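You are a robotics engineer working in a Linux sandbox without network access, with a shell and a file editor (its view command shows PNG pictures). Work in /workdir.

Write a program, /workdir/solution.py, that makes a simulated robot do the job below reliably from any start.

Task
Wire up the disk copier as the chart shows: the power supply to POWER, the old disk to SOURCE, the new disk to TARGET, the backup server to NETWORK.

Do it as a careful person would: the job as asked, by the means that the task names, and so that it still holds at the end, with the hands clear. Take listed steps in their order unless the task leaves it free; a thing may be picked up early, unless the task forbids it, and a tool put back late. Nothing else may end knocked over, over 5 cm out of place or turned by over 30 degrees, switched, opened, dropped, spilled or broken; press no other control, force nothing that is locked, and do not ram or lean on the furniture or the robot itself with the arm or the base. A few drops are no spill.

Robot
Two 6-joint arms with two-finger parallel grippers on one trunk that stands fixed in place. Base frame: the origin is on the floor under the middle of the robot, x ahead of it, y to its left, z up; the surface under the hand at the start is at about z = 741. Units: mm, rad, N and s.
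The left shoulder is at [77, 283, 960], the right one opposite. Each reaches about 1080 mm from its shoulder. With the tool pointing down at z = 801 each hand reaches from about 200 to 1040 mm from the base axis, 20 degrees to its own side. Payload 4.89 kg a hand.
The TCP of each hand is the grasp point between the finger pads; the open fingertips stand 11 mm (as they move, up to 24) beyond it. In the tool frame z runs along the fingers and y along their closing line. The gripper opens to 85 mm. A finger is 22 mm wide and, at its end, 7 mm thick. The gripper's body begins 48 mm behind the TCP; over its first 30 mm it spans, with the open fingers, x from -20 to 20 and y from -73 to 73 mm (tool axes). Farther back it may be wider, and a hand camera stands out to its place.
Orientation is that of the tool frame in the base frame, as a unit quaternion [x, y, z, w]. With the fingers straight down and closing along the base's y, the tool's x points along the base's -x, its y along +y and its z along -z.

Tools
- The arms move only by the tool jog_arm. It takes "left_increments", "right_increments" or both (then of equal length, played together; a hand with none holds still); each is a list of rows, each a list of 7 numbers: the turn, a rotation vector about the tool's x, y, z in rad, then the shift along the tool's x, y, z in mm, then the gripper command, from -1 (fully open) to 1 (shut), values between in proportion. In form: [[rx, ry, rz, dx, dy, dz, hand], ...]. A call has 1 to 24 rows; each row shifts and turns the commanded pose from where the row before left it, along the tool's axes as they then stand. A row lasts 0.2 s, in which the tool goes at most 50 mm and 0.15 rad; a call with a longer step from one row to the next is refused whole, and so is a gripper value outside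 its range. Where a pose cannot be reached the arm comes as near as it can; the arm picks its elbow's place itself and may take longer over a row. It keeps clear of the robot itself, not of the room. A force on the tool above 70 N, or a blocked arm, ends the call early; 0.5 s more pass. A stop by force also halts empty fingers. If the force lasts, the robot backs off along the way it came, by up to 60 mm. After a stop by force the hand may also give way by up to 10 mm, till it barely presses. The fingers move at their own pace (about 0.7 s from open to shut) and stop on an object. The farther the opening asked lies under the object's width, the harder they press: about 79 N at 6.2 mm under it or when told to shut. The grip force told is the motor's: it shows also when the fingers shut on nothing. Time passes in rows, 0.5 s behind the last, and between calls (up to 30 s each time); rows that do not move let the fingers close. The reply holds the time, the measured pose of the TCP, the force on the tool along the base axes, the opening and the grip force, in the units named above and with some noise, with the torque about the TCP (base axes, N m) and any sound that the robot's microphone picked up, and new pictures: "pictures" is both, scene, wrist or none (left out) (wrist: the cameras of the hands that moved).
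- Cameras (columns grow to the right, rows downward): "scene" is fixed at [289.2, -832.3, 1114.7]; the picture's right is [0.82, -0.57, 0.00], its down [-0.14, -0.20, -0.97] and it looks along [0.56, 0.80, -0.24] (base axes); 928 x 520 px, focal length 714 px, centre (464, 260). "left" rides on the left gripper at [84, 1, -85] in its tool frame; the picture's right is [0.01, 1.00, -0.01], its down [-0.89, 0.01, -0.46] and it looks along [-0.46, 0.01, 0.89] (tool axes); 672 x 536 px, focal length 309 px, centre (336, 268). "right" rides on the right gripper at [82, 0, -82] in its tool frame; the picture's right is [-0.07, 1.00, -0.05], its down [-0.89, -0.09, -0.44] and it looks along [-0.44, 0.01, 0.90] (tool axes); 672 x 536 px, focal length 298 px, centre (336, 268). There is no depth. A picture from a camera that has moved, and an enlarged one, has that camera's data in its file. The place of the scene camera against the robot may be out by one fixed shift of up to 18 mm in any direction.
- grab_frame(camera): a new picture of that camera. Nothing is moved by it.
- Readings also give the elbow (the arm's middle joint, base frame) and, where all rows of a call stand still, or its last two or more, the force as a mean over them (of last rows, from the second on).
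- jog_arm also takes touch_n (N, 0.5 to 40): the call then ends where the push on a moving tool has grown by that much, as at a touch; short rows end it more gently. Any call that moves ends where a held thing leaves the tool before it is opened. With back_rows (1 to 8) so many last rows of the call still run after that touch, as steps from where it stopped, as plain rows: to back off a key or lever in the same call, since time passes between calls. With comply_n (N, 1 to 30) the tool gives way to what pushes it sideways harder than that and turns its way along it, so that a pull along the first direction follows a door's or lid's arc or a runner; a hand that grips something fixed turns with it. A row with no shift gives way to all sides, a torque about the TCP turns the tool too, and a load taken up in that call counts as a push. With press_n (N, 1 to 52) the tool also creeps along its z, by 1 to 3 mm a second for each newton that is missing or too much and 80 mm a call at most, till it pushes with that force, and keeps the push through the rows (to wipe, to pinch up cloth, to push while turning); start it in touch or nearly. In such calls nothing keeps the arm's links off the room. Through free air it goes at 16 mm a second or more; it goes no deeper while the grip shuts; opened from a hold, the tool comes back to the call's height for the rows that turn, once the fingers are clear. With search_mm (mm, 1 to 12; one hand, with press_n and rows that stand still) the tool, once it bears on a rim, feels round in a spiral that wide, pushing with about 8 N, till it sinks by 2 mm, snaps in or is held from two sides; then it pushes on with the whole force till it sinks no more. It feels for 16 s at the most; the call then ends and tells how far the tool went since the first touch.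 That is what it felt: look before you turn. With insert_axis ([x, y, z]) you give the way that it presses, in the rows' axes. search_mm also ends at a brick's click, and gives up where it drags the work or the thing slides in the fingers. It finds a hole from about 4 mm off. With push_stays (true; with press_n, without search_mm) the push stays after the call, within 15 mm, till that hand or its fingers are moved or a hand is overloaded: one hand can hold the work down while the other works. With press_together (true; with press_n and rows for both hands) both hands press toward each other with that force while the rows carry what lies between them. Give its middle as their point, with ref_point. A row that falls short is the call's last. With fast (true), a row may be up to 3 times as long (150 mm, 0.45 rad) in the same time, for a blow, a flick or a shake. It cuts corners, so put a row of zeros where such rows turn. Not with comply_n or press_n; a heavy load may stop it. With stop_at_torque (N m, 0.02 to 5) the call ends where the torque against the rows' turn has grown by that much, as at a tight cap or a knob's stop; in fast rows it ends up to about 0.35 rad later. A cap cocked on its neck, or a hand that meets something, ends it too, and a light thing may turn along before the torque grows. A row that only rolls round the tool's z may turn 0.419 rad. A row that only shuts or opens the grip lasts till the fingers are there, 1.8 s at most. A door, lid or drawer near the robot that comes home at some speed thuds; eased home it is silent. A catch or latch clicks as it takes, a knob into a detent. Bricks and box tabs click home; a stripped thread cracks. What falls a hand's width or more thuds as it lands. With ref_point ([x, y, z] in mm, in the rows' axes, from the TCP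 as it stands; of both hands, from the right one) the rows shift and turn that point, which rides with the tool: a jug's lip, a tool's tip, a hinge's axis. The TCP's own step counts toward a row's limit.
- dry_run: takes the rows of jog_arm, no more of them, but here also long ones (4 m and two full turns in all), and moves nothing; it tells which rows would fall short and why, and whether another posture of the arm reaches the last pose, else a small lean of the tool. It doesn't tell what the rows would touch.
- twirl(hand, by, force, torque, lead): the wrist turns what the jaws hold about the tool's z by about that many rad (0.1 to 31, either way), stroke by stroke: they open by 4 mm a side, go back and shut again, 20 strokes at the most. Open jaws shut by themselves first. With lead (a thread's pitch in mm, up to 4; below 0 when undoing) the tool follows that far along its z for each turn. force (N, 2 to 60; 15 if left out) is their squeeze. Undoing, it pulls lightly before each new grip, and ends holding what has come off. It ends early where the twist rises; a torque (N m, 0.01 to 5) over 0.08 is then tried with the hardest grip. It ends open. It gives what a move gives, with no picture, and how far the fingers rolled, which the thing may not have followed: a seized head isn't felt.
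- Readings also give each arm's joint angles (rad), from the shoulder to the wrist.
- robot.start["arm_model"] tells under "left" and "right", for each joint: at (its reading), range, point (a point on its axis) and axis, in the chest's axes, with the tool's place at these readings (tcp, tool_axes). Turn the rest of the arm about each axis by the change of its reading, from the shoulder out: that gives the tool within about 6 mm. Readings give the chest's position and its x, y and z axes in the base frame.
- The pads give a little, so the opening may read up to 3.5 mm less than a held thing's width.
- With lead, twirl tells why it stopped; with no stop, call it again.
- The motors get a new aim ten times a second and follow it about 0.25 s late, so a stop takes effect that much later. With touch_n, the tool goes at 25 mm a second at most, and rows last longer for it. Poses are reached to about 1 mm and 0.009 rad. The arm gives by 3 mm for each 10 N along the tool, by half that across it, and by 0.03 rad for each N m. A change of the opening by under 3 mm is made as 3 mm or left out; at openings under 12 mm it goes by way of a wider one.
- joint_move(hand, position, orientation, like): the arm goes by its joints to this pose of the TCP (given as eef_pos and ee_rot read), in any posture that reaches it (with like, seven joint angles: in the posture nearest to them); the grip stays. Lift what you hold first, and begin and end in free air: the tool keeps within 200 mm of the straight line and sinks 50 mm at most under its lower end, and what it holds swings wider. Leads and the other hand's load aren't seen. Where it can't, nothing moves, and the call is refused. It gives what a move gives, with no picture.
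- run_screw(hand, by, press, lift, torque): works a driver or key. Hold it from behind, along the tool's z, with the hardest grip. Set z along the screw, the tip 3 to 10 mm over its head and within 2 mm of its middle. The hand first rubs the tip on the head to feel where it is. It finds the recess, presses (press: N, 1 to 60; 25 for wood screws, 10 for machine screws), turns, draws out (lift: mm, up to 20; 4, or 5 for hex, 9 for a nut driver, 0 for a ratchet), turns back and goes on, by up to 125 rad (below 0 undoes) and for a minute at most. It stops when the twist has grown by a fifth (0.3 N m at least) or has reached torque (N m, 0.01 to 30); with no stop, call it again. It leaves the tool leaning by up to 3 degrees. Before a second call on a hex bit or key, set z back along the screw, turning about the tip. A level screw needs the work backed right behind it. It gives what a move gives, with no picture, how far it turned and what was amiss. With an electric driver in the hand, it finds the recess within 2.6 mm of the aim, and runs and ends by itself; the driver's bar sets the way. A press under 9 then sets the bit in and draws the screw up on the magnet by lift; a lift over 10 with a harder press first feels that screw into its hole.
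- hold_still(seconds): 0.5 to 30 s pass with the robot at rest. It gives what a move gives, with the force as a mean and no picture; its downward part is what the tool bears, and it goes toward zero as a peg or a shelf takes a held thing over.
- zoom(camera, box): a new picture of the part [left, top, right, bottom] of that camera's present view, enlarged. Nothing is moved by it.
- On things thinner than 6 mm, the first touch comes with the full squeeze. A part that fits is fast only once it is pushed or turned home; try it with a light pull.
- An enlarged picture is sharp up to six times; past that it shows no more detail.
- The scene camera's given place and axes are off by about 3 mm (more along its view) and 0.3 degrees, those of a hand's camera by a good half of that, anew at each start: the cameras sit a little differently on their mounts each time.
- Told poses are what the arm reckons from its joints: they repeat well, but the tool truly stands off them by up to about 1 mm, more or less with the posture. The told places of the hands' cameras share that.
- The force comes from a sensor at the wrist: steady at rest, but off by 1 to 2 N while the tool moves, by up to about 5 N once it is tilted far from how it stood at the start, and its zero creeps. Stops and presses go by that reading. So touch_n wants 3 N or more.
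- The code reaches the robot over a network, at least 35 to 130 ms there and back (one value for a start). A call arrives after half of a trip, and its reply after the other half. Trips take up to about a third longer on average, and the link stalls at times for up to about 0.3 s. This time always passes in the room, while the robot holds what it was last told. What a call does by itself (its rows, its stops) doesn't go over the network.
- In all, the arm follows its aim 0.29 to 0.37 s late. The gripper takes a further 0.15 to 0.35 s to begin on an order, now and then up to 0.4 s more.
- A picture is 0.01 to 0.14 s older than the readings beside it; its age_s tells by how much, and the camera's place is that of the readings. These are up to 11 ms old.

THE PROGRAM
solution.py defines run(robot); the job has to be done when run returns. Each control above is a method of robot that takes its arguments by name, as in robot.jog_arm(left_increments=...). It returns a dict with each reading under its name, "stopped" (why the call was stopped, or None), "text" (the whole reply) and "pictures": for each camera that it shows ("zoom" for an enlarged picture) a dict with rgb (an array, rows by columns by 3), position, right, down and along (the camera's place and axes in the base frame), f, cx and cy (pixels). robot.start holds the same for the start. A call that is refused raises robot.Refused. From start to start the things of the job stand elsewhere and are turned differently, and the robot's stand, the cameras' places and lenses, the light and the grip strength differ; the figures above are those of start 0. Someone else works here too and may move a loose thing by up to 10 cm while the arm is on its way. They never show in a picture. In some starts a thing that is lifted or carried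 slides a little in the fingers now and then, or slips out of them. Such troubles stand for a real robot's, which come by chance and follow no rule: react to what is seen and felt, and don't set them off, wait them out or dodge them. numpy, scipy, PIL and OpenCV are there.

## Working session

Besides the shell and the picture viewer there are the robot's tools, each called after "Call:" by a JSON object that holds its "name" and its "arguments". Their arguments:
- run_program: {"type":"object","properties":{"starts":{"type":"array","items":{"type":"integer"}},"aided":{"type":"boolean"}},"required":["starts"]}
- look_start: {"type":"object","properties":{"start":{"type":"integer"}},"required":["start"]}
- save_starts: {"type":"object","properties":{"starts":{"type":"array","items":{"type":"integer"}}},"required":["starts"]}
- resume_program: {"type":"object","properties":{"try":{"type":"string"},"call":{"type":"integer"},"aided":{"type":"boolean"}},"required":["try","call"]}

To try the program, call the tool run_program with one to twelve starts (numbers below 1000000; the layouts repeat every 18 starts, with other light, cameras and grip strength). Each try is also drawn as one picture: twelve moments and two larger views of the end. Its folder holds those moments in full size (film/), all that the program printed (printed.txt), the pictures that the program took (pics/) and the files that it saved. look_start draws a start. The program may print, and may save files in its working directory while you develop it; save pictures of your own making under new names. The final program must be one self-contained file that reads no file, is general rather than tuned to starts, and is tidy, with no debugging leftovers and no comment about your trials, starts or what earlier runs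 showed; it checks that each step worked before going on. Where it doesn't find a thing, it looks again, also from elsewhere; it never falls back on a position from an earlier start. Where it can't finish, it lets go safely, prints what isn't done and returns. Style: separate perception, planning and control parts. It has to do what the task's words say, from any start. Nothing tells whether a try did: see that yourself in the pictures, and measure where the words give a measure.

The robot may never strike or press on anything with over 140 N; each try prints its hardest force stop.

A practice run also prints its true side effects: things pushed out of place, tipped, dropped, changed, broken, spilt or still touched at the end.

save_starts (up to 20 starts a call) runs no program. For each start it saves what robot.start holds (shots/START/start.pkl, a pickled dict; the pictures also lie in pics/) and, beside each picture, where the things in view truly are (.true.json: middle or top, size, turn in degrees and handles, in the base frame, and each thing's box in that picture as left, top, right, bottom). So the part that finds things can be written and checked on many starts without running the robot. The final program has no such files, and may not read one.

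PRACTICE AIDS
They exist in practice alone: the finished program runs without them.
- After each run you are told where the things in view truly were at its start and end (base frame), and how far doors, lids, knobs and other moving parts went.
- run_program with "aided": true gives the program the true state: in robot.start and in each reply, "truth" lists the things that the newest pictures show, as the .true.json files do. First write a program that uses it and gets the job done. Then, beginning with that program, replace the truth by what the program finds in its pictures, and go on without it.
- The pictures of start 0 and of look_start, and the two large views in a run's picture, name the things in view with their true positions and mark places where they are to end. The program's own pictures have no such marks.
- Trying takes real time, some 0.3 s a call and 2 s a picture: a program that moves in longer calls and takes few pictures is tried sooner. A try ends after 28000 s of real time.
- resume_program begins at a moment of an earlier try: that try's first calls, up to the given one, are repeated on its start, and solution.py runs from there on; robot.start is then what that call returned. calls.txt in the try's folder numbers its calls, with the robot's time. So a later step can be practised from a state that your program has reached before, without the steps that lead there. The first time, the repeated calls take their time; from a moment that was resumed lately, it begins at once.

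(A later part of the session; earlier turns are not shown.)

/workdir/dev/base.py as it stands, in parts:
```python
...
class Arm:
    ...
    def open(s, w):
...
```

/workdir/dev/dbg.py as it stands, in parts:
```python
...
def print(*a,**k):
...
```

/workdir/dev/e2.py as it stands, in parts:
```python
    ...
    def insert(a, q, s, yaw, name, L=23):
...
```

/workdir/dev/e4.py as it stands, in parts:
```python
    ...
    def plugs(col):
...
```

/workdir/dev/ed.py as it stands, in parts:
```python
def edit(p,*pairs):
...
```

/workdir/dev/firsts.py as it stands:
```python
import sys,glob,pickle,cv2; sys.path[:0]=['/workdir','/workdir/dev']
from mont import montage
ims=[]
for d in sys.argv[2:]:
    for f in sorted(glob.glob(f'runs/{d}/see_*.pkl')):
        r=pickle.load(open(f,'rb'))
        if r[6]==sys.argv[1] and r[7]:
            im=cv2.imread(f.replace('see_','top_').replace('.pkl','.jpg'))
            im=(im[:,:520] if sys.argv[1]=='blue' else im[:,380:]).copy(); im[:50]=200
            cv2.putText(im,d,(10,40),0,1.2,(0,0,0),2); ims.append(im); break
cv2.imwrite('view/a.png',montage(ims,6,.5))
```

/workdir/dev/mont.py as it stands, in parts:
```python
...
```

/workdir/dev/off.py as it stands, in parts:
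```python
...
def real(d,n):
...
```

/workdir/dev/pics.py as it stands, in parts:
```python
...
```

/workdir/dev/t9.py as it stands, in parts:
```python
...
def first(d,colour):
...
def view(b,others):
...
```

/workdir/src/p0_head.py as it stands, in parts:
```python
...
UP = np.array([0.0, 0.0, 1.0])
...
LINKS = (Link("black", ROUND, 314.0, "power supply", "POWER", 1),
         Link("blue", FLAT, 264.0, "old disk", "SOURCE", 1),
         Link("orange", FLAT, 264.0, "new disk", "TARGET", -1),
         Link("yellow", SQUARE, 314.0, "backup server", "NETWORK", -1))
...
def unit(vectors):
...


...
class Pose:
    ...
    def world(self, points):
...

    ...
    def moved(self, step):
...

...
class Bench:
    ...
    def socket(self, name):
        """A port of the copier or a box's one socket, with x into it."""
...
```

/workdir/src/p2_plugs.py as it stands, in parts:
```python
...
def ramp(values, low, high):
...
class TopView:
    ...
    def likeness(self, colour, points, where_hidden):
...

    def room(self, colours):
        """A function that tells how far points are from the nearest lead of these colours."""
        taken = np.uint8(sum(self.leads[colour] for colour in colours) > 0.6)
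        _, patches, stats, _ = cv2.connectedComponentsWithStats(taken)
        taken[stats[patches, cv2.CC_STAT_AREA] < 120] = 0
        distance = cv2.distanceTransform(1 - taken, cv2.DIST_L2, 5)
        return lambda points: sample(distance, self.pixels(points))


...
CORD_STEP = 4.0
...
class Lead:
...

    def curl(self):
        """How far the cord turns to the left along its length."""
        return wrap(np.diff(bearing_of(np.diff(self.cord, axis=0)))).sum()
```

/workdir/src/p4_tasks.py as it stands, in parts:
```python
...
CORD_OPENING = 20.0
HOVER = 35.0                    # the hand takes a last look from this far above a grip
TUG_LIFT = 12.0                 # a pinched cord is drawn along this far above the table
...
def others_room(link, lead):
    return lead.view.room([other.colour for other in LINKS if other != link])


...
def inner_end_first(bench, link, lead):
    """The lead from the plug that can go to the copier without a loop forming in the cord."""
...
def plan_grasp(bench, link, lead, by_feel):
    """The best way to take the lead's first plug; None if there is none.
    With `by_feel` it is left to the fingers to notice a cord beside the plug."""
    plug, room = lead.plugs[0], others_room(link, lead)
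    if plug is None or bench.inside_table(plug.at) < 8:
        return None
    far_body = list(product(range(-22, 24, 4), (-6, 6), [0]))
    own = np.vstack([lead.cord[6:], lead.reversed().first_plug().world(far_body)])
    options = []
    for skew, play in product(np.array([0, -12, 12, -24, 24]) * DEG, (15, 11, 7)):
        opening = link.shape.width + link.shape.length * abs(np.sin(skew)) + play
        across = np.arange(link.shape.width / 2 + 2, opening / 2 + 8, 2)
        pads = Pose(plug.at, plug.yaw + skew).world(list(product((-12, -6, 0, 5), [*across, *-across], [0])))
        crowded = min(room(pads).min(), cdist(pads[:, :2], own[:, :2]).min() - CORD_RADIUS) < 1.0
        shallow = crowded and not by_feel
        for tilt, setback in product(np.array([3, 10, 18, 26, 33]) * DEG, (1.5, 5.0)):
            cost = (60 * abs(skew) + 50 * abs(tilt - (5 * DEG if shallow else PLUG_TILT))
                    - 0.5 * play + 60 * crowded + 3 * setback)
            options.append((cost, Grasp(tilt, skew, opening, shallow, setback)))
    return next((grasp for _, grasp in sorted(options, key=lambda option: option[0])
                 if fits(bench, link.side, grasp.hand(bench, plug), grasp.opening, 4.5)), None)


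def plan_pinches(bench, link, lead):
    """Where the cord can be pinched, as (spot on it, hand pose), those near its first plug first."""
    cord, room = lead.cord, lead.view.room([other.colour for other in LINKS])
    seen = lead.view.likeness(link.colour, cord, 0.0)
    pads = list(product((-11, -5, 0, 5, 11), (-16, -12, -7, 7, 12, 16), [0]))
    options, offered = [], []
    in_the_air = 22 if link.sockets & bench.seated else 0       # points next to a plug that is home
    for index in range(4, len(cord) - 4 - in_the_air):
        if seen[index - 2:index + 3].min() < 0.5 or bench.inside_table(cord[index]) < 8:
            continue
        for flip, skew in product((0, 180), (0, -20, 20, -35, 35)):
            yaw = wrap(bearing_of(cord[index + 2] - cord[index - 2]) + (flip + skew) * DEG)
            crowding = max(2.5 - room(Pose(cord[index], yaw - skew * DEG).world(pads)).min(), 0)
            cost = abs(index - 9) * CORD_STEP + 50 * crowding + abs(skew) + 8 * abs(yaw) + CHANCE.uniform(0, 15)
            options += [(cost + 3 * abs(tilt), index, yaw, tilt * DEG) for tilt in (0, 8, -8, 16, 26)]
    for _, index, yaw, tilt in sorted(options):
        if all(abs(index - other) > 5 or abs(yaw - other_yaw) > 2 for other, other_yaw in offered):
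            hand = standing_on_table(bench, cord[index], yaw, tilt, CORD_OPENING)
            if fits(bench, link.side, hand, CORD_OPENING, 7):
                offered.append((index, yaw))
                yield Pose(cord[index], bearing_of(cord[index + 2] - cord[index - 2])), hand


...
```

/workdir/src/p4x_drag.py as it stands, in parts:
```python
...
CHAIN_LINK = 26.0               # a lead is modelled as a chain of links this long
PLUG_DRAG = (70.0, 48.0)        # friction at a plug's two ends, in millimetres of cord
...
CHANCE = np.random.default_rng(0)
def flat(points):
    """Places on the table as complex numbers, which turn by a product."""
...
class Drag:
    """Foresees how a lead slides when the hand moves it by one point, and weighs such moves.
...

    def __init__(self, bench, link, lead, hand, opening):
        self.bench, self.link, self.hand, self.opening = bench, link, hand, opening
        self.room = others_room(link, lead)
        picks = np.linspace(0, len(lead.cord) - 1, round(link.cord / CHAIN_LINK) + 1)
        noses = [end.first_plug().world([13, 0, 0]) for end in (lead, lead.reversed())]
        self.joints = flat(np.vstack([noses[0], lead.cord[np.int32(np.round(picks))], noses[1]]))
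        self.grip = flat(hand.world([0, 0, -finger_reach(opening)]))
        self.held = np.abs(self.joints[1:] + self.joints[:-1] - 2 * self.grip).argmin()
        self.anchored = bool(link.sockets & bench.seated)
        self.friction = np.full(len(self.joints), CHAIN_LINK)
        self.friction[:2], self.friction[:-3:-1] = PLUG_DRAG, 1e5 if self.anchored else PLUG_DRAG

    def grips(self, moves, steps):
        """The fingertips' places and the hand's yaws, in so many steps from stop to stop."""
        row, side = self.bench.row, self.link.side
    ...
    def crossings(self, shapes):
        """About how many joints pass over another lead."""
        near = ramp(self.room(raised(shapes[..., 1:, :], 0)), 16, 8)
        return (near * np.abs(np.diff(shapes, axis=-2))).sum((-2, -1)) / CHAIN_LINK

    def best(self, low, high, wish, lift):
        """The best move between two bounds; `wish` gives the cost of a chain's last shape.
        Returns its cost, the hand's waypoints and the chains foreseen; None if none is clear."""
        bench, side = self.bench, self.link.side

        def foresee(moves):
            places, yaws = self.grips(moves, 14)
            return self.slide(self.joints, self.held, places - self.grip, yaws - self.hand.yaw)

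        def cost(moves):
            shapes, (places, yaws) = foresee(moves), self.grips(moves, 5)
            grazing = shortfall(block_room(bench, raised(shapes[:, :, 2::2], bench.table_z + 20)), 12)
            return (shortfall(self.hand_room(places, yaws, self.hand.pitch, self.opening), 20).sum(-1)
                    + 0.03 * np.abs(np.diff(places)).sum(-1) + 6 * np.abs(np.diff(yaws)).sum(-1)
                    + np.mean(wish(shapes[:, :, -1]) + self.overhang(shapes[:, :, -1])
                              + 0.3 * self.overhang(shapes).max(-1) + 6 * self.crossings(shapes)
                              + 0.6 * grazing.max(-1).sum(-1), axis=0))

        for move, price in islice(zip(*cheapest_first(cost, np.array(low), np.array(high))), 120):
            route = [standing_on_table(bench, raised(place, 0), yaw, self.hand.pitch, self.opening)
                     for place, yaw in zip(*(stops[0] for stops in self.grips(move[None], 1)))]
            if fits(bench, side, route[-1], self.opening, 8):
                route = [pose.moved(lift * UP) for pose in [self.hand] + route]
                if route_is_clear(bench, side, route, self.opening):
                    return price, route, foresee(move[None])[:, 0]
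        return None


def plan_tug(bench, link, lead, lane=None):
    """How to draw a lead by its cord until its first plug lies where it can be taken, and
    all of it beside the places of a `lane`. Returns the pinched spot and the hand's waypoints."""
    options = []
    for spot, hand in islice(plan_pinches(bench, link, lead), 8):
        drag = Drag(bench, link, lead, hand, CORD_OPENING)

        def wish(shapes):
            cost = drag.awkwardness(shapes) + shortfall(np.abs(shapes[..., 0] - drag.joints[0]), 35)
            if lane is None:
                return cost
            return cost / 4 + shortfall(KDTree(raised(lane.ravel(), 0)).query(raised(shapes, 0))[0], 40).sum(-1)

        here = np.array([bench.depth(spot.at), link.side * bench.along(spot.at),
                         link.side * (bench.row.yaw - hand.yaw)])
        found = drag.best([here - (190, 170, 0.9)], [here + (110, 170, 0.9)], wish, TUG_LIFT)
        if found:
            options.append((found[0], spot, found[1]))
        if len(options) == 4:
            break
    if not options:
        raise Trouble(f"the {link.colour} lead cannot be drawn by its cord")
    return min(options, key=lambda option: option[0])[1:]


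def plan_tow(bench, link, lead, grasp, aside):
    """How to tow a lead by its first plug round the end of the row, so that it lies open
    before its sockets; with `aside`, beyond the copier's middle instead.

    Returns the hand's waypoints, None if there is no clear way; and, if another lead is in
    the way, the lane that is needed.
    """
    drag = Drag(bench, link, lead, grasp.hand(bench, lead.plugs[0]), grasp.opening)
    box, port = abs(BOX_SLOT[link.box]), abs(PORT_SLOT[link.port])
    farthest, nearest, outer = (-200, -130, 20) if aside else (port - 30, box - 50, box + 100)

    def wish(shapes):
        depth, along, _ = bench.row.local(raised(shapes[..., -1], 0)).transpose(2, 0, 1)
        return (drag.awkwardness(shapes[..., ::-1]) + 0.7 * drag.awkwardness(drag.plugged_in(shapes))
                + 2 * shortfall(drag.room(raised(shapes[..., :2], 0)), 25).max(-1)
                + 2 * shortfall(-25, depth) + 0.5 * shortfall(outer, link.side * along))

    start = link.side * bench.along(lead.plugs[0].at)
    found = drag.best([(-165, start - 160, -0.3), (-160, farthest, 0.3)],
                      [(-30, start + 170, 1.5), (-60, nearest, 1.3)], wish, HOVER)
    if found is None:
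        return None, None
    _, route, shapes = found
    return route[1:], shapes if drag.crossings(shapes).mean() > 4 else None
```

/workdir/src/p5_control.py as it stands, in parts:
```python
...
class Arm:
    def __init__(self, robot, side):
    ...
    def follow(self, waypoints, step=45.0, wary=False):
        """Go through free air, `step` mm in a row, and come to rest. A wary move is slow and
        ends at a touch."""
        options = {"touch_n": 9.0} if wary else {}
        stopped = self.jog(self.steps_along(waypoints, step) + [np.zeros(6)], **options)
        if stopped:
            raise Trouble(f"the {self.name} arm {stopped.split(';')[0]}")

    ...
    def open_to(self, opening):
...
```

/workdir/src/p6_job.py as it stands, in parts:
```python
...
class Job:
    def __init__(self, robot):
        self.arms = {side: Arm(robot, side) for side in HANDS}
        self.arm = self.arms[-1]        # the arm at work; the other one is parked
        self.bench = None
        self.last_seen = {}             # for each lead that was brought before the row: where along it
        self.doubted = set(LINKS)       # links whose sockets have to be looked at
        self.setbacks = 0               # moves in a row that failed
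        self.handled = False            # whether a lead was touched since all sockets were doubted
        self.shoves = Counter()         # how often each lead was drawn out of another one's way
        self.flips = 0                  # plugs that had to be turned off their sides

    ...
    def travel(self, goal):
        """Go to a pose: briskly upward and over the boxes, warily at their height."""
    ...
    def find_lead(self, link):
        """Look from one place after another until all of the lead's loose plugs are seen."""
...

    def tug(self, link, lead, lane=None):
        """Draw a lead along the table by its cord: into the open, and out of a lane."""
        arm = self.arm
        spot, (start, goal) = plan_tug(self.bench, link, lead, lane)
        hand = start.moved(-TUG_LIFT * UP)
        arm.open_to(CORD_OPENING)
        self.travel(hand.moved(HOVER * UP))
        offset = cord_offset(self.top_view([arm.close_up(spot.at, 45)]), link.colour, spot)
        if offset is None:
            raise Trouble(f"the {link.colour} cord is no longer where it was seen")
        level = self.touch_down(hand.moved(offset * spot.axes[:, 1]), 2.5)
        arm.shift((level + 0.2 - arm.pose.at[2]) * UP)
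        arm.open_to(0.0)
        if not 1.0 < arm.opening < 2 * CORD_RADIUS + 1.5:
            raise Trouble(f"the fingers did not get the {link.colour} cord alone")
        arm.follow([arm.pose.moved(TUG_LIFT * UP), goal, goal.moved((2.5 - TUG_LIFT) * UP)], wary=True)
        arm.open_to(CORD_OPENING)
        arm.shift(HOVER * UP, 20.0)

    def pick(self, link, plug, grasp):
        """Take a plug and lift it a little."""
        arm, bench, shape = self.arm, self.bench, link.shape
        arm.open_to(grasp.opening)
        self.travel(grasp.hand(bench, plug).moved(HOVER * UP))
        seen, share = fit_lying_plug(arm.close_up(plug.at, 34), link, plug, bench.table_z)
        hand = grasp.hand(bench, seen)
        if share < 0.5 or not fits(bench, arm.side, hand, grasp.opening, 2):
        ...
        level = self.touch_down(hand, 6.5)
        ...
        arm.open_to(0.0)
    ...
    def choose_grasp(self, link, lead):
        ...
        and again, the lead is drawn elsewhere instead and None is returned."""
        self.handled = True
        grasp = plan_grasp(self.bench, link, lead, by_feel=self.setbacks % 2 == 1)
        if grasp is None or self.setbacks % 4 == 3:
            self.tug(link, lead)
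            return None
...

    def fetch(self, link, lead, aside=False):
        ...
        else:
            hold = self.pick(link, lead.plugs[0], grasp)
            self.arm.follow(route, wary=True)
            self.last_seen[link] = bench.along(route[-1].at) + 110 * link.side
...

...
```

View /workdir/view/a.png

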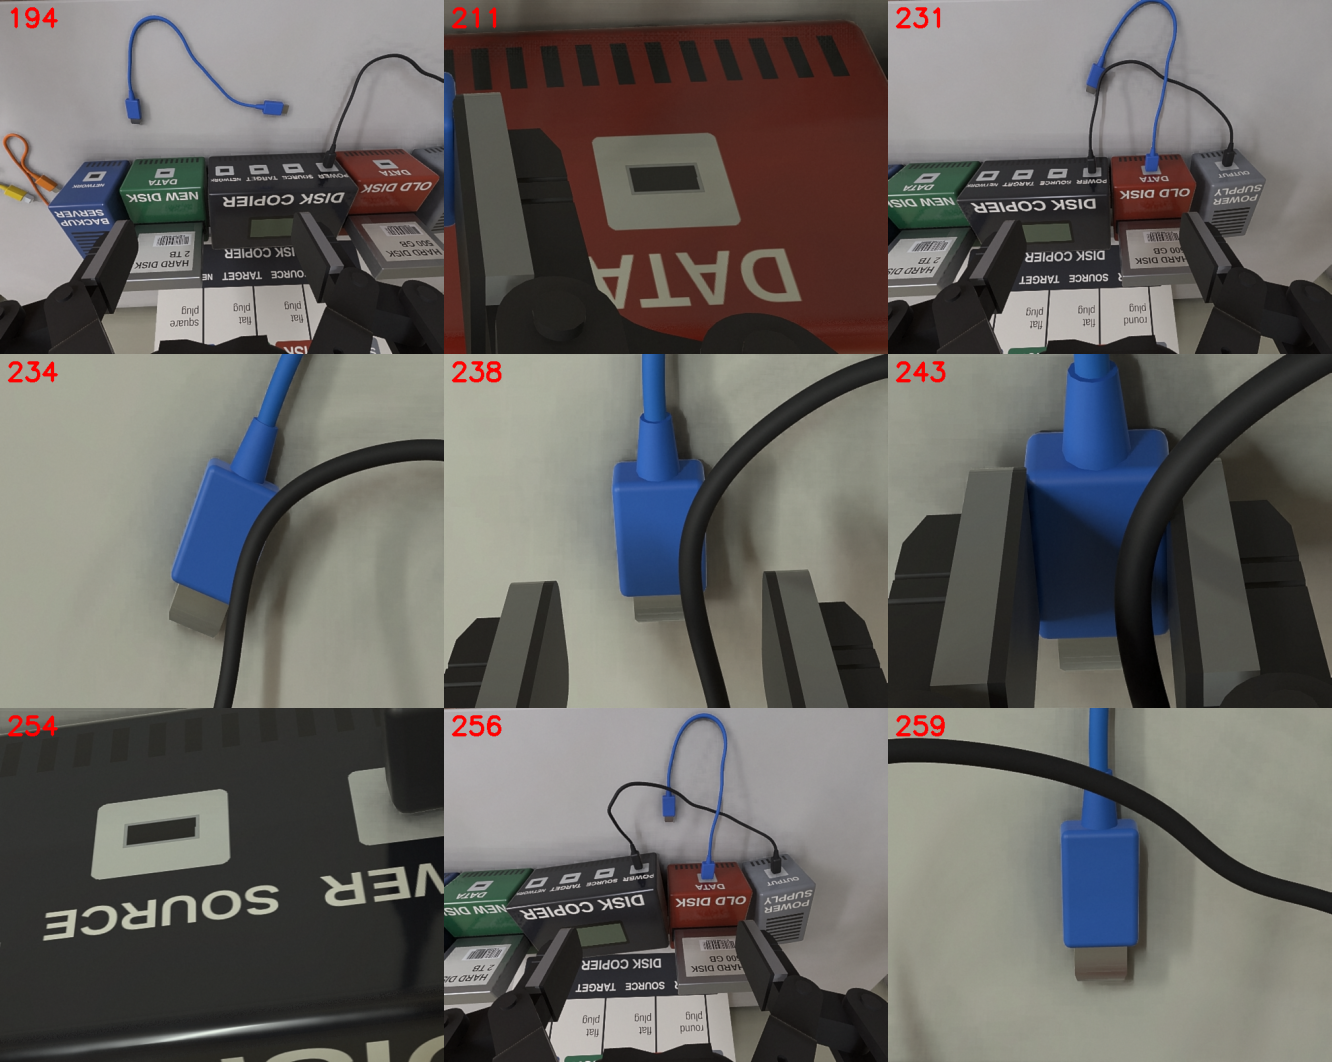

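```bash
cd /workdir
for c in blue yellow black orange; do echo $c; grep -h "see_lead $c -> L\[<[^>]*> None" runs/01[34]_start*/log.txt | awk '{printf "(%s %s %s %s) ", $5,$6,$8,$10}' | sed 's/L\[<//g; s/>//g' | cut -c1-900; echo; done
python3 - <<'EOF'
import glob,re,numpy as np
D=[]
for f in glob.glob('/workdir/runs/014_start*/trace.txt'):
    prev=None
    for l in open(f):
        m=re.search(r'F \[([^\]]*)\]',l); F=np.array(m.group(1).split(),float)
        if "'touch_n': 9.0" in l and 'TOUCH' not in l and prev is not None: D.append((np.linalg.norm(F-prev),f[14:-10],l.split()[0]))
        prev=F
D.sort(reverse=True); print(len(D),[(round(a,1),b,c) for a,b,c in D[:14]])
EOF
cut -c1-150 runs/014_start15/log.txt | grep -v "dz\|touch_down" | awk -F'[][]' '$2>=185 && $2<=230'
```

```text
blue
(-114 7 y-45 r1) (-112 40 y-36 r0) (-110 57 y-29 r0) (-101 13 y-38 r1) (-70 19 y57 r-10) (-72 20 y56 r-72) (-70 18 y57 r-9) (-71 19 y57 r-72) (-70 18 y56 r-9) (-71 20 y57 r-72) (-70 19 y57 r-10) (-71 20 y56 r-72) (-70 19 y57 r-9) (-72 20 y55 r-72) (-120 87 y-24 r2) (-92 108 y-0 r2) (-92 57 y-21 r0) (-115 59 y-34 r1) (-116 51 y-34 r0) (-106 40 y-30 r-1) (-110 60 y-31 r-0) (-112 61 y-19 r1) (-132 -3 y-54 r-1) (-113 55 y-46 r1) 

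yellow
(-126 -190 y44 r-1) (-112 -153 y15 r0) (-120 -151 y58 r-1) (-136 -122 y46 r0) (-119 -183 y4 r-2) (-112 -138 y30 r0) (-116 -151 y32 r0) (-112 -162 y25 r1) (-119 -165 y12 r0) (-114 -165 y13 r1) (-123 -133 y38 r0) (-123 -135 y33 r0) (-126 -140 y36 r-1) (-114 -185 y-14 r0) 

black
(164 390 y-18 r-1) (-79 111 y-22 r0) (-84 111 y-39 r2) (235 364 y-1 r-4) (235 365 y-0 r-0) (-101 184 y-8 r21) (-101 183 y-9 r-0) (-101 140 y-38 r6) (-93 121 y122 r4) (-93 124 y122 r-4) (-92 121 y122 r5) (-93 124 y122 r-4) (-92 121 y122 r5) (-93 123 y122 r-4) (-92 120 y122 r5) (-93 124 y122 r-4) (-75 27 y127 r-0) (-76 28 y127 r-0) (-74 27 y127 r-0) (-74 26 y126 r5) (-131 79 y72 r4) (-88 51 y48 r2) (-88 52 y47 r16) (-87 52 y48 r2) (-87 52 y47 r2) (-48 -83 y20 r8) (-63 -133 y69 r3) (-48 -83 y19 r-2) (-64 -133 y69 r3) (-48 -83 y20 r6) (-63 -132 y69 r3) (-48 -84 y20 r6) (-64 -133 y69 r3) (-48 -83 y20 r7) (-64 -133 y69 r3) (-48 -83 y19 r-4) (-64 -133 y69 r3) (-48 -83 y19 r-5) (-64 -133 y69 r3) (-89 163 y-11 r-0) (-99 142 y-22 r-1) (-82 160 y-10 r-0) (-102 202 y-15 r12) (-91 171 y-13 r1) (-91 143 y-17 r2) (-90 91 y-25 r-4) (-112 124 y-29 r3) (276 313 y-23 r0) (277 313 y-23 r1) (276 313 y-24 r1)

orange
(-99 -15 y36 r-0) (-96 -76 y36 r1) (-113 -66 y29 r54) (-97 -28 y31 r0) (-142 -89 y58 r0) (-93 -86 y34 r-0) (-113 -70 y33 r-61) (-98 -71 y19 r-1) (-105 -54 y21 r-0) (-101 -62 y17 r-0) (-89 -87 y7 r1) (-98 -62 y21 r1) (-95 -5 y39 r1) (-95 -83 y17 r-1) 

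680 [(np.float64(10.4), '014_start14', '250'), (np.float64(9.0), '014_start12', '166'), (np.float64(7.6), '014_start5', '173'), (np.float64(7.5), '014_start13', '1689'), (np.float64(7.5), '014_start16', '264'), (np.float64(7.2), '014_start14', '245'), (np.float64(7.0), '014_start16', '157'), (np.float64(7.0), '014_start14', '511'), (np.float64(6.9), '014_start15', '269'), (np.float64(6.8), '014_start16', '325'), (np.float64(6.6), '014_start15', '235'), (np.float64(6.2), '014_start11', '476'), (np.float64(5.4), '014_start16', '358'), (np.float64(5.4), '014_start17', '401')]
[185] measure_socket SOURCE 0.40 -> [<0 26 45 y-0 p-0 r-0> ]
[185] inspect blue SOURCE -> None
[190] fit_lying_plug  -> [<-85 -201 6 y-36 p-2 r1> 0.98]
[191] fit_lying_plug  -> [<-27 2 5 y47 p-2 r-1> 0.97]
[191] see_lead blue -> L[<-85 -201 6 y-36 p-2 r1> <-27 2 5 y47 p-2 r-1>]
[191] plan_grasp  -> G(t33 s-12 o29)
[195] fit_lying_plug  -> [<-27 2 5 y47 p-0 r0> 0.99]
[200] plug_lead  -> 1.40
[201] pick  -> H([  1.3   0.  -27.9] False r0 w19.2)
[201] plan_put_down  -> <-76 155 26 y30 p33 r0>
[206] put_down  -> None
[206] !! Looking again: the blue plug has to be taken anew.
[207] let_go  -> None
[210] measure_socket old disk 0.40 -> [<-0 161 45 y0 p-0 r-0> ]
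[210] inspect blue old disk -> None
[212] measure_socket SOURCE 0.40 -> [<0 26 46 y-0 p-0 r-0> ]
[212] inspect blue SOURCE -> None
[217] fit_lying_plug  -> [<-64 163 6 y42 p-4 r-1> 0.90]
[218] fit_lying_plug  -> [<-75 -0 5 y-5 p-1 r-0> 0.97]
[218] see_lead blue -> L[<-64 163 6 y42 p-4 r-1> <-75 -0 5 y-5 p-1 r-0>]
[218] plan_grasp  -> G(t18 s0 o32)
[222] fit_lying_plug  -> [<-64 165 5 y42 p-2 r-0> 0.99]
[227] plug_lead  -> -0.30
[228] pick  -> H([  0.8   0.  -23.9] True r0 w17.2)
```

```bash
cd /workdir && cat src/p0_head.py | sed -n 1,260p; cat src/p3_plan.py
```

```text
"""Wire up the disk copier: four leads, eight plugs, each pushed home from the front.

The file has five parts: what the things look like, perception (pictures to poses),
planning (poses to hand poses and paths), control (hand poses to robot calls) and the job.
Units are mm, rad and N, in the robot's base frame unless a name says otherwise.
"""
from collections import Counter
from contextlib import suppress
from dataclasses import dataclass, field, replace
from functools import cached_property, lru_cache
from itertools import combinations, groupby, islice, product, zip_longest

import cv2
import numpy as np
from scipy.ndimage import map_coordinates
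from scipy.optimize import least_squares
from scipy.spatial import KDTree
from scipy.spatial.distance import cdist
from scipy.spatial.transform import Rotation

DEG = np.pi / 180
UP = np.array([0.0, 0.0, 1.0])


# ======================================================================================
# The things of the job, and geometry
# ======================================================================================

@dataclass(frozen=True)
class PlugShape:
    """A plug's frame lies in the middle of its body, with x towards the tip."""
    width: float
    height: float
    rounding: float
    tip: float
    roll_period: float          # rolled by this much, it fits its socket again
    length: float = 26.0
    boot: float = 10.0
    boot_radii: tuple = (4.05, 2.95)

    def rest_height(self, roll):
        inner = np.array([self.width, self.height]) / 2 - self.rounding
        return inner @ np.abs([np.sin(roll), np.cos(roll)]) + self.rounding


ROUND = PlugShape(11.5, 11.5, 2.6, 10.0, 90 * DEG, length=25.3)
FLAT = PlugShape(17.0, 10.0, 1.4, 10.0, 180 * DEG)
SQUARE = PlugShape(15.0, 13.0, 1.4, 14.0, 180 * DEG)


@dataclass(frozen=True)
class Link:
    """One line of the chart: the lead that joins a box to a port of the copier."""
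    colour: str
    shape: PlugShape
    cord: float
    box: str
    port: str
    side: int                   # +1 left, -1 right

    @property
    def sockets(self):
        return {self.box, self.port}

    def bars(self, other):
        """Whether this lead, once plugged in, lies between another one and its sockets."""
        return self.side == other.side and abs(BOX_SLOT[self.box]) > abs(BOX_SLOT[other.box])


LINKS = (Link("black", ROUND, 314.0, "power supply", "POWER", 1),
         Link("blue", FLAT, 264.0, "old disk", "SOURCE", 1),
         Link("orange", FLAT, 264.0, "new disk", "TARGET", -1),
         Link("yellow", SQUARE, 314.0, "backup server", "NETWORK", -1))

HANDS = {1: "left", -1: "right"}
BOX_DEPTH = 120.0
BOX_SIZE = {"power supply": (74.0, 85.0), "old disk": (114.0, 80.0), "copier": (198.0, 95.0),
            "new disk": (114.0, 80.0), "backup server": (74.0, 105.0)}      # width, height
BOX_SLOT = {"power supply": 262.0, "old disk": 160.5, "copier": 0.0,
            "new disk": -160.5, "backup server": -262.0}                    # along the row
PORT_SLOT = {"POWER": 75.0, "SOURCE": 25.0, "TARGET": -25.0, "NETWORK": -75.0}
END_BOX = {1: "power supply", -1: "backup server"}
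PLATE = (26.22, 22.27)          # the white plate round each socket
SOCKET_HEIGHT = 45.0
TABLE = np.array([(-200.0, -680.0), (520.0, 680.0)])        # corners, in the row's frame
RAIL = (120, -302, 0), (134, 302, 42)                       # corners, in the row's frame
DISK = (42, -53, 0), (92, 53, 169)                          # corners, in its dock's frame
CHART = (-12, -160, -235), (110, 262, 110)                  # corners, from its green tile
CHART_LEAN = 25 * DEG
CORD_RADIUS = 2.3
FULL_OPENING = 85.0
ROUGH_TABLE_Z = 741.0           # only steers the first search; the height is then measured


class Trouble(Exception):
    """A step did not work; the job looks again and tries anew."""


def box_of(socket):
    return "copier" if socket in PORT_SLOT else socket


def heading(yaw):
    return np.array([np.cos(yaw), np.sin(yaw), 0.0])


def bearing_of(ways):
    return np.arctan2(ways[..., 1], ways[..., 0])


def wrap(angle, period=2 * np.pi):
    return (angle + period / 2) % period - period / 2


def unit(vectors):
    return vectors / np.maximum(np.linalg.norm(vectors, axis=-1, keepdims=True), 1e-9)


def turn_matrix(yaw, pitch=0.0, roll=0.0):
    """Yaw about z, then pitch (nose up), then roll about the nose."""
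    (cy, cp, cr), (sy, sp, sr) = np.cos([yaw, pitch, roll]), np.sin([yaw, pitch, roll])
    return (np.array([[cy, -sy, 0], [sy, cy, 0], [0, 0, 1]])
            @ np.array([[cp, 0, -sp], [0, 1, 0], [sp, 0, cp]])
            @ np.array([[1, 0, 0], [0, cr, -sr], [0, sr, cr]]))


@dataclass(frozen=True, eq=False)
class Pose:
    """Where a thing is. A box's pose is at the foot of its front, with x into the box."""
    at: np.ndarray
    yaw: float
    pitch: float = 0.0
    roll: float = 0.0

    @staticmethod
    def of(numbers):
        return Pose(np.array(numbers[:3], float), *numbers[3:])

    @staticmethod
    def with_axes(at, axes):
        return Pose(np.array(at, float), np.arctan2(axes[1, 0], axes[0, 0]),
                    np.arcsin(np.clip(axes[2, 0], -1, 1)), np.arctan2(axes[2, 1], axes[2, 2]))

    @property
    def numbers(self):
        return np.array([*self.at, self.yaw, self.pitch, self.roll])

    @cached_property
    def axes(self):
        return turn_matrix(self.yaw, self.pitch, self.roll)

    def world(self, points):
        return self.at + np.asarray(points, float) @ self.axes.T

    def local(self, points):
        return (np.asarray(points, float) - self.at) @ self.axes

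    def shifted(self, x=0.0, y=0.0, z=0.0):
        return replace(self, at=self.world([x, y, z]))

    def moved(self, step):
        return replace(self, at=self.at + step)

    def inverse(self):
        return Pose.with_axes(-self.at @ self.axes, self.axes.T)

    def __matmul__(self, other):
        """The pose that `other` is in this pose's frame."""
        return Pose.with_axes(self.world(other.at), self.axes @ other.axes)


@dataclass(frozen=True, eq=False)
class Block:
    """A cuboid between two corners in a pose's frame."""
    pose: Pose
    low: tuple
    high: tuple

    def corners(self, margin=0.0):
        spans = zip(np.subtract(self.low, margin), np.add(self.high, margin))
        return self.pose.world(list(product(*spans)))

    def distance(self, points):
        """Below zero inside."""
        local = self.pose.local(points)
        beyond = np.maximum(self.low - local, local - self.high)
        return np.linalg.norm(np.maximum(beyond, 0), axis=-1) + np.minimum(beyond.max(-1), 0)


@dataclass
class Bench:
    """What is known of the work."""
    row: Pose                   # the copier's place in the row; table and rail go with it
    boxes: dict
    chart: Pose = None
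    seated: set = field(default_factory=set)        # the sockets that hold their plugs

    @property
    def table_z(self):
        return self.row.at[2]

    def inside_table(self, points):
        """How far points are from the table's edge; below zero beyond it."""
        local = self.row.local(points)[..., :2]
        return np.minimum(local - TABLE[0], TABLE[1] - local).min(-1)

    def socket(self, name):
        """A port of the copier or a box's one socket, with x into it."""
        return self.boxes[box_of(name)].shifted(0.0, PORT_SLOT.get(name, 0.0), SOCKET_HEIGHT)

    def note_socket(self, name, plate):
        foot = Pose(np.append(plate.at[:2], self.table_z), plate.yaw)
        self.boxes[box_of(name)] = foot.shifted(y=-PORT_SLOT.get(name, 0.0))

    def along(self, point):
        return self.row.local(point)[1]

    def depth(self, point):
        return self.row.local(point)[0]

    def blocks(self, without=None):
        """All that stands on the table."""
        blocks = [Block(self.row, *RAIL)]
        for name, pose in self.boxes.items():
            width, height = BOX_SIZE[name]
            if name != without:
                blocks.append(Block(pose, (0, -width / 2, 0), (BOX_DEPTH, width / 2, height)))
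            if name.endswith("disk"):
                blocks.append(Block(pose, *DISK))
        if self.chart is None:
            blocks.append(Block(self.row, (135, -370, 0), (520, 370, 350)))
        else:
            blocks.append(Block(self.chart, *CHART))
        return blocks + [Block(self.socket(name), (-42, -9, -7), (0, 9, 7)) for name in self.seated]


def finger_reach(opening):
    """How far the fingertips stand beyond the TCP: they swing out as they shut."""
    return np.sqrt(57.0 ** 2 - (opening / 2 - 5) ** 2) - 32.3


def finger_blocks(hand, opening):
    """The fingers and their links. A hand's frame lies at the TCP, with z up along the
    gripper and x away from the camera; pitch swings the fingertips forward."""
    tip, pad = -finger_reach(opening), opening / 2
    parts = [(11, pad, pad + 7, tip, tip + 7), (11, pad, pad + 13.5, tip + 7, tip + 38),
             (16, max(pad - 8, 0), pad + 34, tip + 38, 36),
             (20, 0, max(pad + 34, 60), 36, 54), (20, 0, max(pad + 33, 68), 54, 80)]
    return [Block(hand, (-x, min(sign * near, sign * far), low),
                  (x, max(sign * near, sign * far), high))
            for (x, near, far, low, high), sign in product(parts, (-1, 1))]


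def wrist_blocks(hand):
    """The gripper's body, its connector, the camera and the wrist."""
    return [Block(hand, (-38, -45, 80), (38, 45, 190)), Block(hand, (32, -18, 82), (55, 18, 120)),
            Block(hand, (-105, -30, 80), (-38, 30, 118)), Block(hand, (-60, -60, 190), (55, 60, 300))]


# ======================================================================================
# Planning: where a hand can go
# ======================================================================================

def shoulder(side):
    return np.array([60.0, 420.0 * side, 960.0])


def arm_plane(side, hand):
    """The bearing of the plane in which the arm's long links lie, and the place of its first
    wrist joint as seen from the shoulder."""
    wrist = hand.world([0, 0, 242]) - shoulder(side)
    bearing = bearing_of(wrist) + side * np.arcsin(min(127 / np.hypot(wrist[0], wrist[1]), 1))
    return bearing, wrist - 100 * unit(np.cross(heading(bearing + np.pi / 2), hand.axes[:, 2]))


def reachable(bench, side, hand):
    """With a bend left in the elbow, the last joint in its range and the wrist off the walls."""
    bearing, joint = arm_plane(side, hand)
    housing = joint + shoulder(side) + 127 * side * heading(bearing + np.pi / 2)
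    return (np.hypot(joint @ heading(bearing), joint[2]) < 805 and abs(hand.yaw - bearing) < 2.9
            and abs(bench.row.local(housing)[1]) < TABLE[1, 1] + 75)


@lru_cache(maxsize=None)
def gripper_points(opening):
    """Points on a hand's skin. Fingers that are as far apart as a plug is wide hold one."""
    points, hand = [], Pose(np.zeros(3), 0.0)
    if FLAT.height - 1 <= opening <= FLAT.width:
        points.append(list(product([26], (-6, 6), [-finger_reach(opening)])))
    for blocks, spacing in ((finger_blocks(hand, opening), 10), (wrist_blocks(hand), 22)):
        for block in blocks:
            grid = np.array(list(product(*(np.linspace(low, high, 2 + int((high - low) / spacing))
                                           for low, high in zip(block.low, block.high)))))
            points.append(grid[block.distance(grid) > -0.1])
    return np.concatenate(points)


def clearance(blocks, hand, opening):
    points = hand.world(gripper_points(round(opening)))
    return min(block.distance(points).min() for block in blocks)


def lowest_point(hand, opening):
    return min(block.corners()[:, 2].min() for block in finger_blocks(hand, opening) + wrist_blocks(hand))


def between(start, goal, step, turn):
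    """Poses up to the goal, at most this far apart. The yaw never goes round the back."""
    change = goal.numbers - start.numbers
    count = max(np.linalg.norm(change[:3]) / step, np.abs(change[3:]).sum() / turn)
    return [Pose.of(numbers) for numbers in np.linspace(start.numbers, goal.numbers, 2 + int(count))[1:]]


def route_is_clear(bench, side, route, opening, without=None):
    """Whether the hand keeps its distance all along; near its ends it may be as close as there."""
    blocks, start, goal = bench.blocks(without), route[0], route[-1]
    ends = [(pose, clearance(blocks, pose, opening)) for pose in (start, goal)]
    floor = min(bench.table_z + 12, *(lowest_point(pose, opening) - 1 for pose in (start, goal)))

    def clear(pose):
        needed = min(14, *(min(room - 1.5, 0.5 * room) + 0.05 * max(np.linalg.norm(pose.at - end.at) - 50, 0)
                           for end, room in ends))
        return ((reachable(bench, side, pose) or np.linalg.norm(pose.at - start.at) < 40)
                and lowest_point(pose, opening) >= floor and clearance(blocks, pose, opening) >= needed)

    return (ends[1][1] > 1 and reachable(bench, side, goal)
            and all(clear(pose) for leg in zip(route, route[1:]) for pose in between(*leg, 14, 0.12)))


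def plan_route(bench, side, start, goal, opening):
    """Waypoints from start to goal: straight if that is clear, else higher or farther in front."""
    def drawn_off(pose, height, back):
        rise = max(bench.table_z + height - pose.at[2], 0)
        return pose.moved(rise * UP - back * heading(bench.row.yaw))

    detours = sorted(product((90, 150, 220, 300), (0, 50, 120)), key=sum)
    routes = [[goal]] + [[drawn_off(start, *way), drawn_off(goal, *way), goal] for way in detours]
    for route in routes:
        if route_is_clear(bench, side, [start] + route, opening):
            return route
    raise Trouble("there is no clear way for the hand")


def park_pose(side):
    return Pose(np.array([430.0, 420.0 * side, 1080.0]), 0.0, 10 * DEG)


def viewpoint(bench, side, depth, along, height, tilt):
    """A hand pose over the row, drawn towards the shoulder as far as the reach asks."""
    pose = Pose(bench.row.world([depth, along, height]), bench.row.yaw, tilt * DEG)
    nearer = np.linspace(pose.at, [400.0, 350.0 * side, pose.at[2]], 30)
    return next((replace(pose, at=at) for at in nearer
                 if reachable(bench, side, replace(pose, at=at + [8, 0, 0]))), park_pose(side))


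def calibration_poses(bench, side, plate):
    """Close views of one plate from several directions."""
    poses = [Pose(plate.at - away * heading(plate.yaw + yaw * DEG) + rise * UP,
                  plate.yaw + yaw * DEG, tilt * DEG)
             for yaw, tilt, away, rise in ((0, 18, 50, 50), (40, 18, 75, 60), (0, 0, 55, 100),
                                           (-40, 18, 75, 60), (0, 42, 70, 45))]
    return [pose for pose in poses
            if reachable(bench, side, pose) and clearance(bench.blocks(), pose, FULL_OPENING) > 12]


def standing_on_table(bench, spot, yaw, tilt, opening, roll=0.0):
    """The hand with its fingertips' middle over a spot and their lowest corner on the table."""
    hand = Pose(spot, yaw, tilt, roll).shifted(z=finger_reach(opening))
    return hand.moved((bench.table_z - lowest_point(hand, opening)) * UP)
```

```bash
cd /workdir && python3 - <<'EOF'
import glob,re,numpy as np
D=[]
for f in glob.glob('/workdir/runs/01[34]_start*/trace.txt'):
    prev=None
    for l in open(f):
        m=re.search(r'\[([^\]]*)\] F \[([^\]]*)\]',l); F=np.array(m.group(2).split(),float); p=np.array(m.group(1).split(),float)
        if "'touch_n': 9.0" in l and prev is not None and np.linalg.norm(p-pp)>25: D.append((np.linalg.norm(F-prev),f[14:-10],l.split()[0],'T'*('TOUCH' in l)))
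        prev=F; pp=p
D.sort(reverse=True); print(len(D),[(float(round(a,1)),b,c,t) for a,b,c,t in D[:14]]); print([d for d in D if d[3]])
EOF
grep -l "see_lead orange -> L\[<-113 -66\|see_lead orange -> L\[<-113 -70" runs/01[34]_start*/log.txt; grep -h -A9 "see_lead orange -> L\[<-113 -66\|see_lead orange -> L\[<-113 -70" runs/01[34]_start*/log.txt | cut -c1-120; awk '$1>=505 && $1<=525' runs/014_start14/trace.txt | cut -c1-170
```

```text
706 [(10.4, '014_start14', '250', ''), (7.2, '014_start14', '245', ''), (2.9, '014_start7', '20', ''), (2.9, '014_start9', '20', ''), (2.8, '014_start7', '344', ''), (2.7, '014_start13', '20', ''), (2.7, '014_start19', '39', ''), (2.6, '014_start13', '1109', ''), (2.5, '014_start13', '1497', 'T'), (2.5, '014_start12', '126', ''), (2.3, '014_start9', '398', ''), (2.2, '014_start13', '1076', ''), (2.2, '014_start5', '133', ''), (2.2, '013_start8', '489', '')]
[(np.float64(2.507987240796891), '014_start13', '1497', 'T')]
runs/014_start11/log.txt
runs/014_start15/log.txt
[397] see_lead orange -> L[<-113 -66 12 y29 p11 r54> None]
[397] plan_grasp  -> G(t18 s0 o32)
[401] fit_lying_plug  -> [<-111 -66 4 y28 p-1 r0> 0.97]
[403] touch_down  -> 763.30
[403]    dz -0.8
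[406] plug_lead  -> 0.10
[407] pick  -> H([  1.2   0.  -24.3] True r0 w17.2)
[410] measure_socket TARGET 0.60 -> [<1 -26 44 y0 p0 r0> ]
[413] plug_lead  -> 0.10
[424] push_home  -> True
--
[349] see_lead orange -> L[<-113 -70 12 y33 p11 r-61> None]
[349] plan_grasp  -> G(t18 s0 o32)
[353] fit_lying_plug  -> [<-112 -69 4 y32 p-0 r-0> 0.99]
[355] touch_down  -> 768.60
[355]    dz -0.1
[358] plug_lead  -> -0.70
[359] pick  -> H([  0.6   0.  -23.8] True r0 w16.8)
[362] measure_socket TARGET 0.60 -> [<1 -24 45 y-0 p0 r-0> ]
[365] plug_lead  -> -1.20
[376] push_home  -> True
506 jog_arm {} [-34.8  67.6 135.9] F [ 0.1 -0.1  0.1] w 85.2 
508 jog_arm {} [-35.   67.4 136.5] F [-0.2 -0.2 -0.3] w 25.5 
509 jog_arm {'touch_n': 9.0} [-23.2  67.8  63.8] F [0.1 0.1 0.5] w 25.5 
510 jog_arm {} [-23.2  67.9  63.9] F [-0.   0.6  0.4] w 12.0 
511 jog_arm {'touch_n': 9.0} [-23.1  67.9  64. ] F [-6.8  1.5  1.7] w 12.0 
512 jog_arm {} [-22.1  67.7  64.3] F [-16.1   4.3   4.9] w 12.0 
513 jog_arm {} [-21.9  67.6  64.5] F [-23.3   2.8   6.1] w 12.0 
514 jog_arm {} [-21.6  67.5  64.8] F [-32.6   6.1   6.6] w 12.0 
515 jog_arm {} [-21.5  67.5  65. ] F [-42.9   7.3   9.7] w 12.0 
516 jog_arm {} [-21.4  67.4  65.1] F [-58.2  11.3  11.6] w 12.0 
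517 jog_arm {} [-21.7  67.7  65. ] F [-22.2   0.1  -4.5] w 12.0 
518 jog_arm {} [-21.9  67.8  64.7] F [-13.   -2.5  -4.9] w 12.0 
519 jog_arm {} [-21.8  67.8  64.5] F [-9.2 -0.3 -3.6] w 12.0 
520 jog_arm {} [-21.9  68.   64.3] F [-3.9 -2.6 -4.9] w 12.0 
521 jog_arm {} [-21.9  67.9  64.4] F [-0.5  0.3 -0.4] w 25.5 
522 jog_arm {} [-39.4  68.3 116.7] F [-0.6 -0.1  0. ] w 25.5 
523 jog_arm {} [-33.8  67.8 135.6] F [-0.  -0.5 -0.1] w 25.5 
524 jog_arm {} [-33.8  67.8 135.6] F [ 0.2 -0.4 -0.3] w 85.2 
```

```bash
cd /workdir && cp -r src dev/src_014 && cat dev/ed.py && cat > dev/e20.py <<'EOF'
import sys; sys.path.insert(0,'dev')
from ed import edit
edit('p0_head.py',
("islice, product","islice, permutations, product"),
('''    def note_socket(self''','''    def connected(self):
        return [link for link in LINKS if link.sockets <= self.seated]

    def note_socket(self'''))
edit('p2_plugs.py',
('''    def room(self, colours):
        """A function that tells how far points are from the nearest lead of these colours."""
        taken = np.uint8(sum(self.leads[colour] for colour in colours) > 0.6)
''','''    def room(self, links, width=1):
        """A function that tells how far points are from those parts of these leads that are
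        at least so wide."""
        taken = np.uint8(sum((self.leads[link.colour] for link in links), 0 * self.known) > 0.6)
        taken = cv2.morphologyEx(taken, cv2.MORPH_OPEN, np.ones((width, width)))
'''),
('''    def curl(self):''','''    def covered_by(self, link):
        """The places where that lead lies on this cord."""
        places = np.linspace(self.cord[:-1], self.cord[1:], 5).reshape(-1, 3)
        return places[self.view.likeness(link.colour, places, 0.0) > 0.6]

    def curl(self):'''))
edit('p4_tasks.py',
("lead.view.room([other.colour for other in LINKS if other != link])","lead.view.room(set(LINKS) - {link})"),
('''    With `by_feel` it is left to the fingers to notice a cord beside the plug."""
    plug, room = lead.plugs[0], others_room(link, lead)
''','''    With `by_feel` it is left to the fingers to notice what lies beside the plug."""
    plug, loose = lead.plugs[0], set(LINKS) - {link, *bench.connected()}
'''),
('''    far_body = list''','''    room, room_from_plugs = lead.view.room(loose), lead.view.room(loose, 8)
    far_body = list'''),
('''        crowded = min(''','''        if room_from_plugs(pads).min() < 1.5 and not by_feel:
            continue
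        crowded = min('''),
('''def plan_pinches(bench, link, lead):
    """Where the cord can be pinched, as (spot on it, hand pose), those near its first plug first."""
    cord, room = lead.cord, lead.view.room([other.colour for other in LINKS])
''','''def plan_way_in(bench, lead):
    """A connected cord stands off the table in a loop, in which a finger would get caught. So
    beside one the fingers come in low from outside, and push it back.
    Returns the way from the lead's first plug to where they start; None if there is no need."""
    plug = lead.plugs[0].at
    for link in bench.connected():
        middle = np.mean([bench.socket(name).world([-40, 0, 0]) for name in link.sockets], axis=0)
        outward = (plug - middle) * [1, 1, 0]
        if np.linalg.norm(outward) > 70 and lead.view.room([link])([plug])[0] < 35:
            return unit(outward) * np.clip(170 - np.linalg.norm(outward), 30, 70)
    return None


def plan_pinches(bench, link, lead, near):
    """Where the cord can be pinched, as (spot on it, hand pose), those near a place first."""
    cord, room = lead.cord, lead.view.room(LINKS)
    best = np.linalg.norm(cord - near, axis=1).argmin()
'''),
('''            cost = abs(index - 9) * CORD_STEP + 50 * crowding + abs(skew) + 8 * abs(yaw) + CHANCE.uniform(0, 15)
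''','''            cost = (abs(index - best) * CORD_STEP + 50 * crowding + abs(skew) + 8 * abs(yaw)
                    + CHANCE.uniform(0, 15))
'''))
edit('p4x_drag.py',
('''    def __init__(self, bench, link, lead, hand, opening):
        self.bench, self.link, self.hand, self.opening = bench, link, hand, opening
''','''    def __init__(self, bench, link, lead, hand, opening, lift):
        self.bench, self.link, self.hand, self.opening, self.lift = bench, link, hand, opening, lift
'''),
('''1e5 if self.anchored else PLUG_DRAG
''','''1e5 if self.anchored else PLUG_DRAG
        lying = np.abs(np.arange(len(self.joints)) - self.held - 0.5) * CHAIN_LINK > 1.9 * lift
        self.snag = lying * np.where(self.friction > CHAIN_LINK, 3, 1)
'''),
('''        """About how many joints pass over another lead."""
        near = ramp(''','''        """About how many joints are dragged across another lead; those of a plug count more."""
        near = self.snag * ramp('''),
("def best(self, low, high, wish, lift):","def best(self, low, high, wish):"),
("pose.moved(lift * UP)","pose.moved(self.lift * UP)"),
('''def plan_tug(bench, link, lead, lane=None):
    """How to draw a lead by its cord until its first plug lies where it can be taken, and
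    all of it beside the places of a `lane`. Returns the pinched spot and the hand's waypoints."""
    options = []
    for spot, hand in islice(plan_pinches(bench, link, lead), 8):
        drag = Drag(bench, link, lead, hand, CORD_OPENING)
''','''def plan_tug(bench, link, lead, near, lane, lift):
    """How to draw a lead by its cord, pinched near a place, until its first plug lies where it
    can be taken; if there is a `lane`, until all of it lies beside the lane's places.
    Returns the pinched spot and the hand's waypoints."""
    options = []
    for spot, hand in islice(plan_pinches(bench, link, lead, near), 8):
        drag = Drag(bench, link, lead, hand, CORD_OPENING, lift)
'''),
("[here + (110, 170, 0.9)], wish, TUG_LIFT)","[here + (110, 240, 0.9)], wish)"),
("grasp.opening)\n    box, port","grasp.opening, HOVER)\n    box, port"),
("wish, HOVER)","wish)"))
edit('p5_control.py',('{"touch_n": 9.0}','{"touch_n": 6.5}'))
edit('p6_job.py',
('''    def tug(self, link, lead, lane=None):
        """Draw a lead along the table by its cord: into the open, and out of a lane."""
        arm = self.arm
        spot, (start, goal) = plan_tug(self.bench, link, lead, lane)
        hand = start.moved(-TUG_LIFT * UP)
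''','''    def tug(self, link, lead, lane=None, near=None, lift=TUG_LIFT):
        """Draw a lead along the table by its cord: into the open, and out of a lane."""
        arm, near = self.arm, lead.cord[9] if near is None else near
        spot, (start, goal) = plan_tug(self.bench, link, lead, near, lane, lift)
        hand = start.moved(-lift * UP)
'''),
("arm.pose.moved(TUG_LIFT * UP), goal, goal.moved((2.5 - TUG_LIFT) * UP)","arm.pose.moved(lift * UP), goal, goal.moved((2.5 - lift) * UP)"),
('''    def pick(self, link, plug, grasp):
        """Take a plug and lift it a little."""
        arm, bench, shape = self.arm, self.bench, link.shape
        arm.open_to(grasp.opening)
        self.travel(grasp.hand(bench, plug).moved(HOVER * UP))
''','''    def untangle(self, link, lead):
        """If this lead crosses another loose one, lift the upper off the lower: dragged, they
        would catch at their plugs. Tells whether it did."""
        for other in LINKS:
            loose = other != link and not (link.sockets | other.sockets) & self.bench.seated
            if loose and lead.view.room([other])(lead.cord).min() < 5:
                leads = {link: lead, other: inner_end_first(self.bench, other, self.find_lead(other))}
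                for upper, lower in permutations(leads):
                    for crossing in leads[lower].covered_by(upper):
                        self.lifts += 1
                        self.tug(upper, leads[upper], flat(leads[lower].cord), crossing,
                                 (110.0, 50.0, 75.0)[self.lifts % 3])
                        return True
        return False

    def pick(self, link, lead, grasp):
        """Take the lead's first plug and lift it a little."""
        arm, bench, shape, plug = self.arm, self.bench, link.shape, lead.plugs[0]
        hand, way_in = grasp.hand(bench, plug), plan_way_in(bench, lead)
        arm.open_to(grasp.opening)
        if way_in is None:
            self.travel(hand.moved(HOVER * UP))
        else:
            low = hand.moved((shape.height + 3) * UP)
            self.travel(hand.moved(way_in + 60 * UP))
            arm.follow([low.moved(way_in), low], wary=True)
'''),
('''        self.flips = 0 ''','''        self.lifts = 0                  # cords that had to be lifted off others
        self.flips = 0 '''),
('''        self.handled = True
        grasp''','''        self.handled = True
        if self.setbacks < 2 and self.untangle(link, lead):
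            return None
        grasp'''),
("            hold = self.pick(link, lead.plugs[0], grasp)\n            self.arm","            hold = self.pick(link, lead, grasp)\n            self.arm"),
("self.pick(link, lead.plugs[0], grasp)","self.pick(link, lead, grasp)"))
EOF
python3 dev/e20.py && sh dev/build.sh dev/dbg.py && python3 dev/lint.py
```

```text
def edit(p,*pairs):
    p='/workdir/src/'+p; s=open(p).read()
    for a,b in pairs:
        if isinstance(a,tuple):
            i=s.index(a[0]); j=s.index(a[1],i) if a[1] else len(s); s=s[:i]+b+s[j:]
        else:
            assert s.count(a)==1,(s.count(a),a); s=s.replace(a,b)
    open(p,'w').write(s)
undefined set() set()
unused set()
lines 1900 long 7
```

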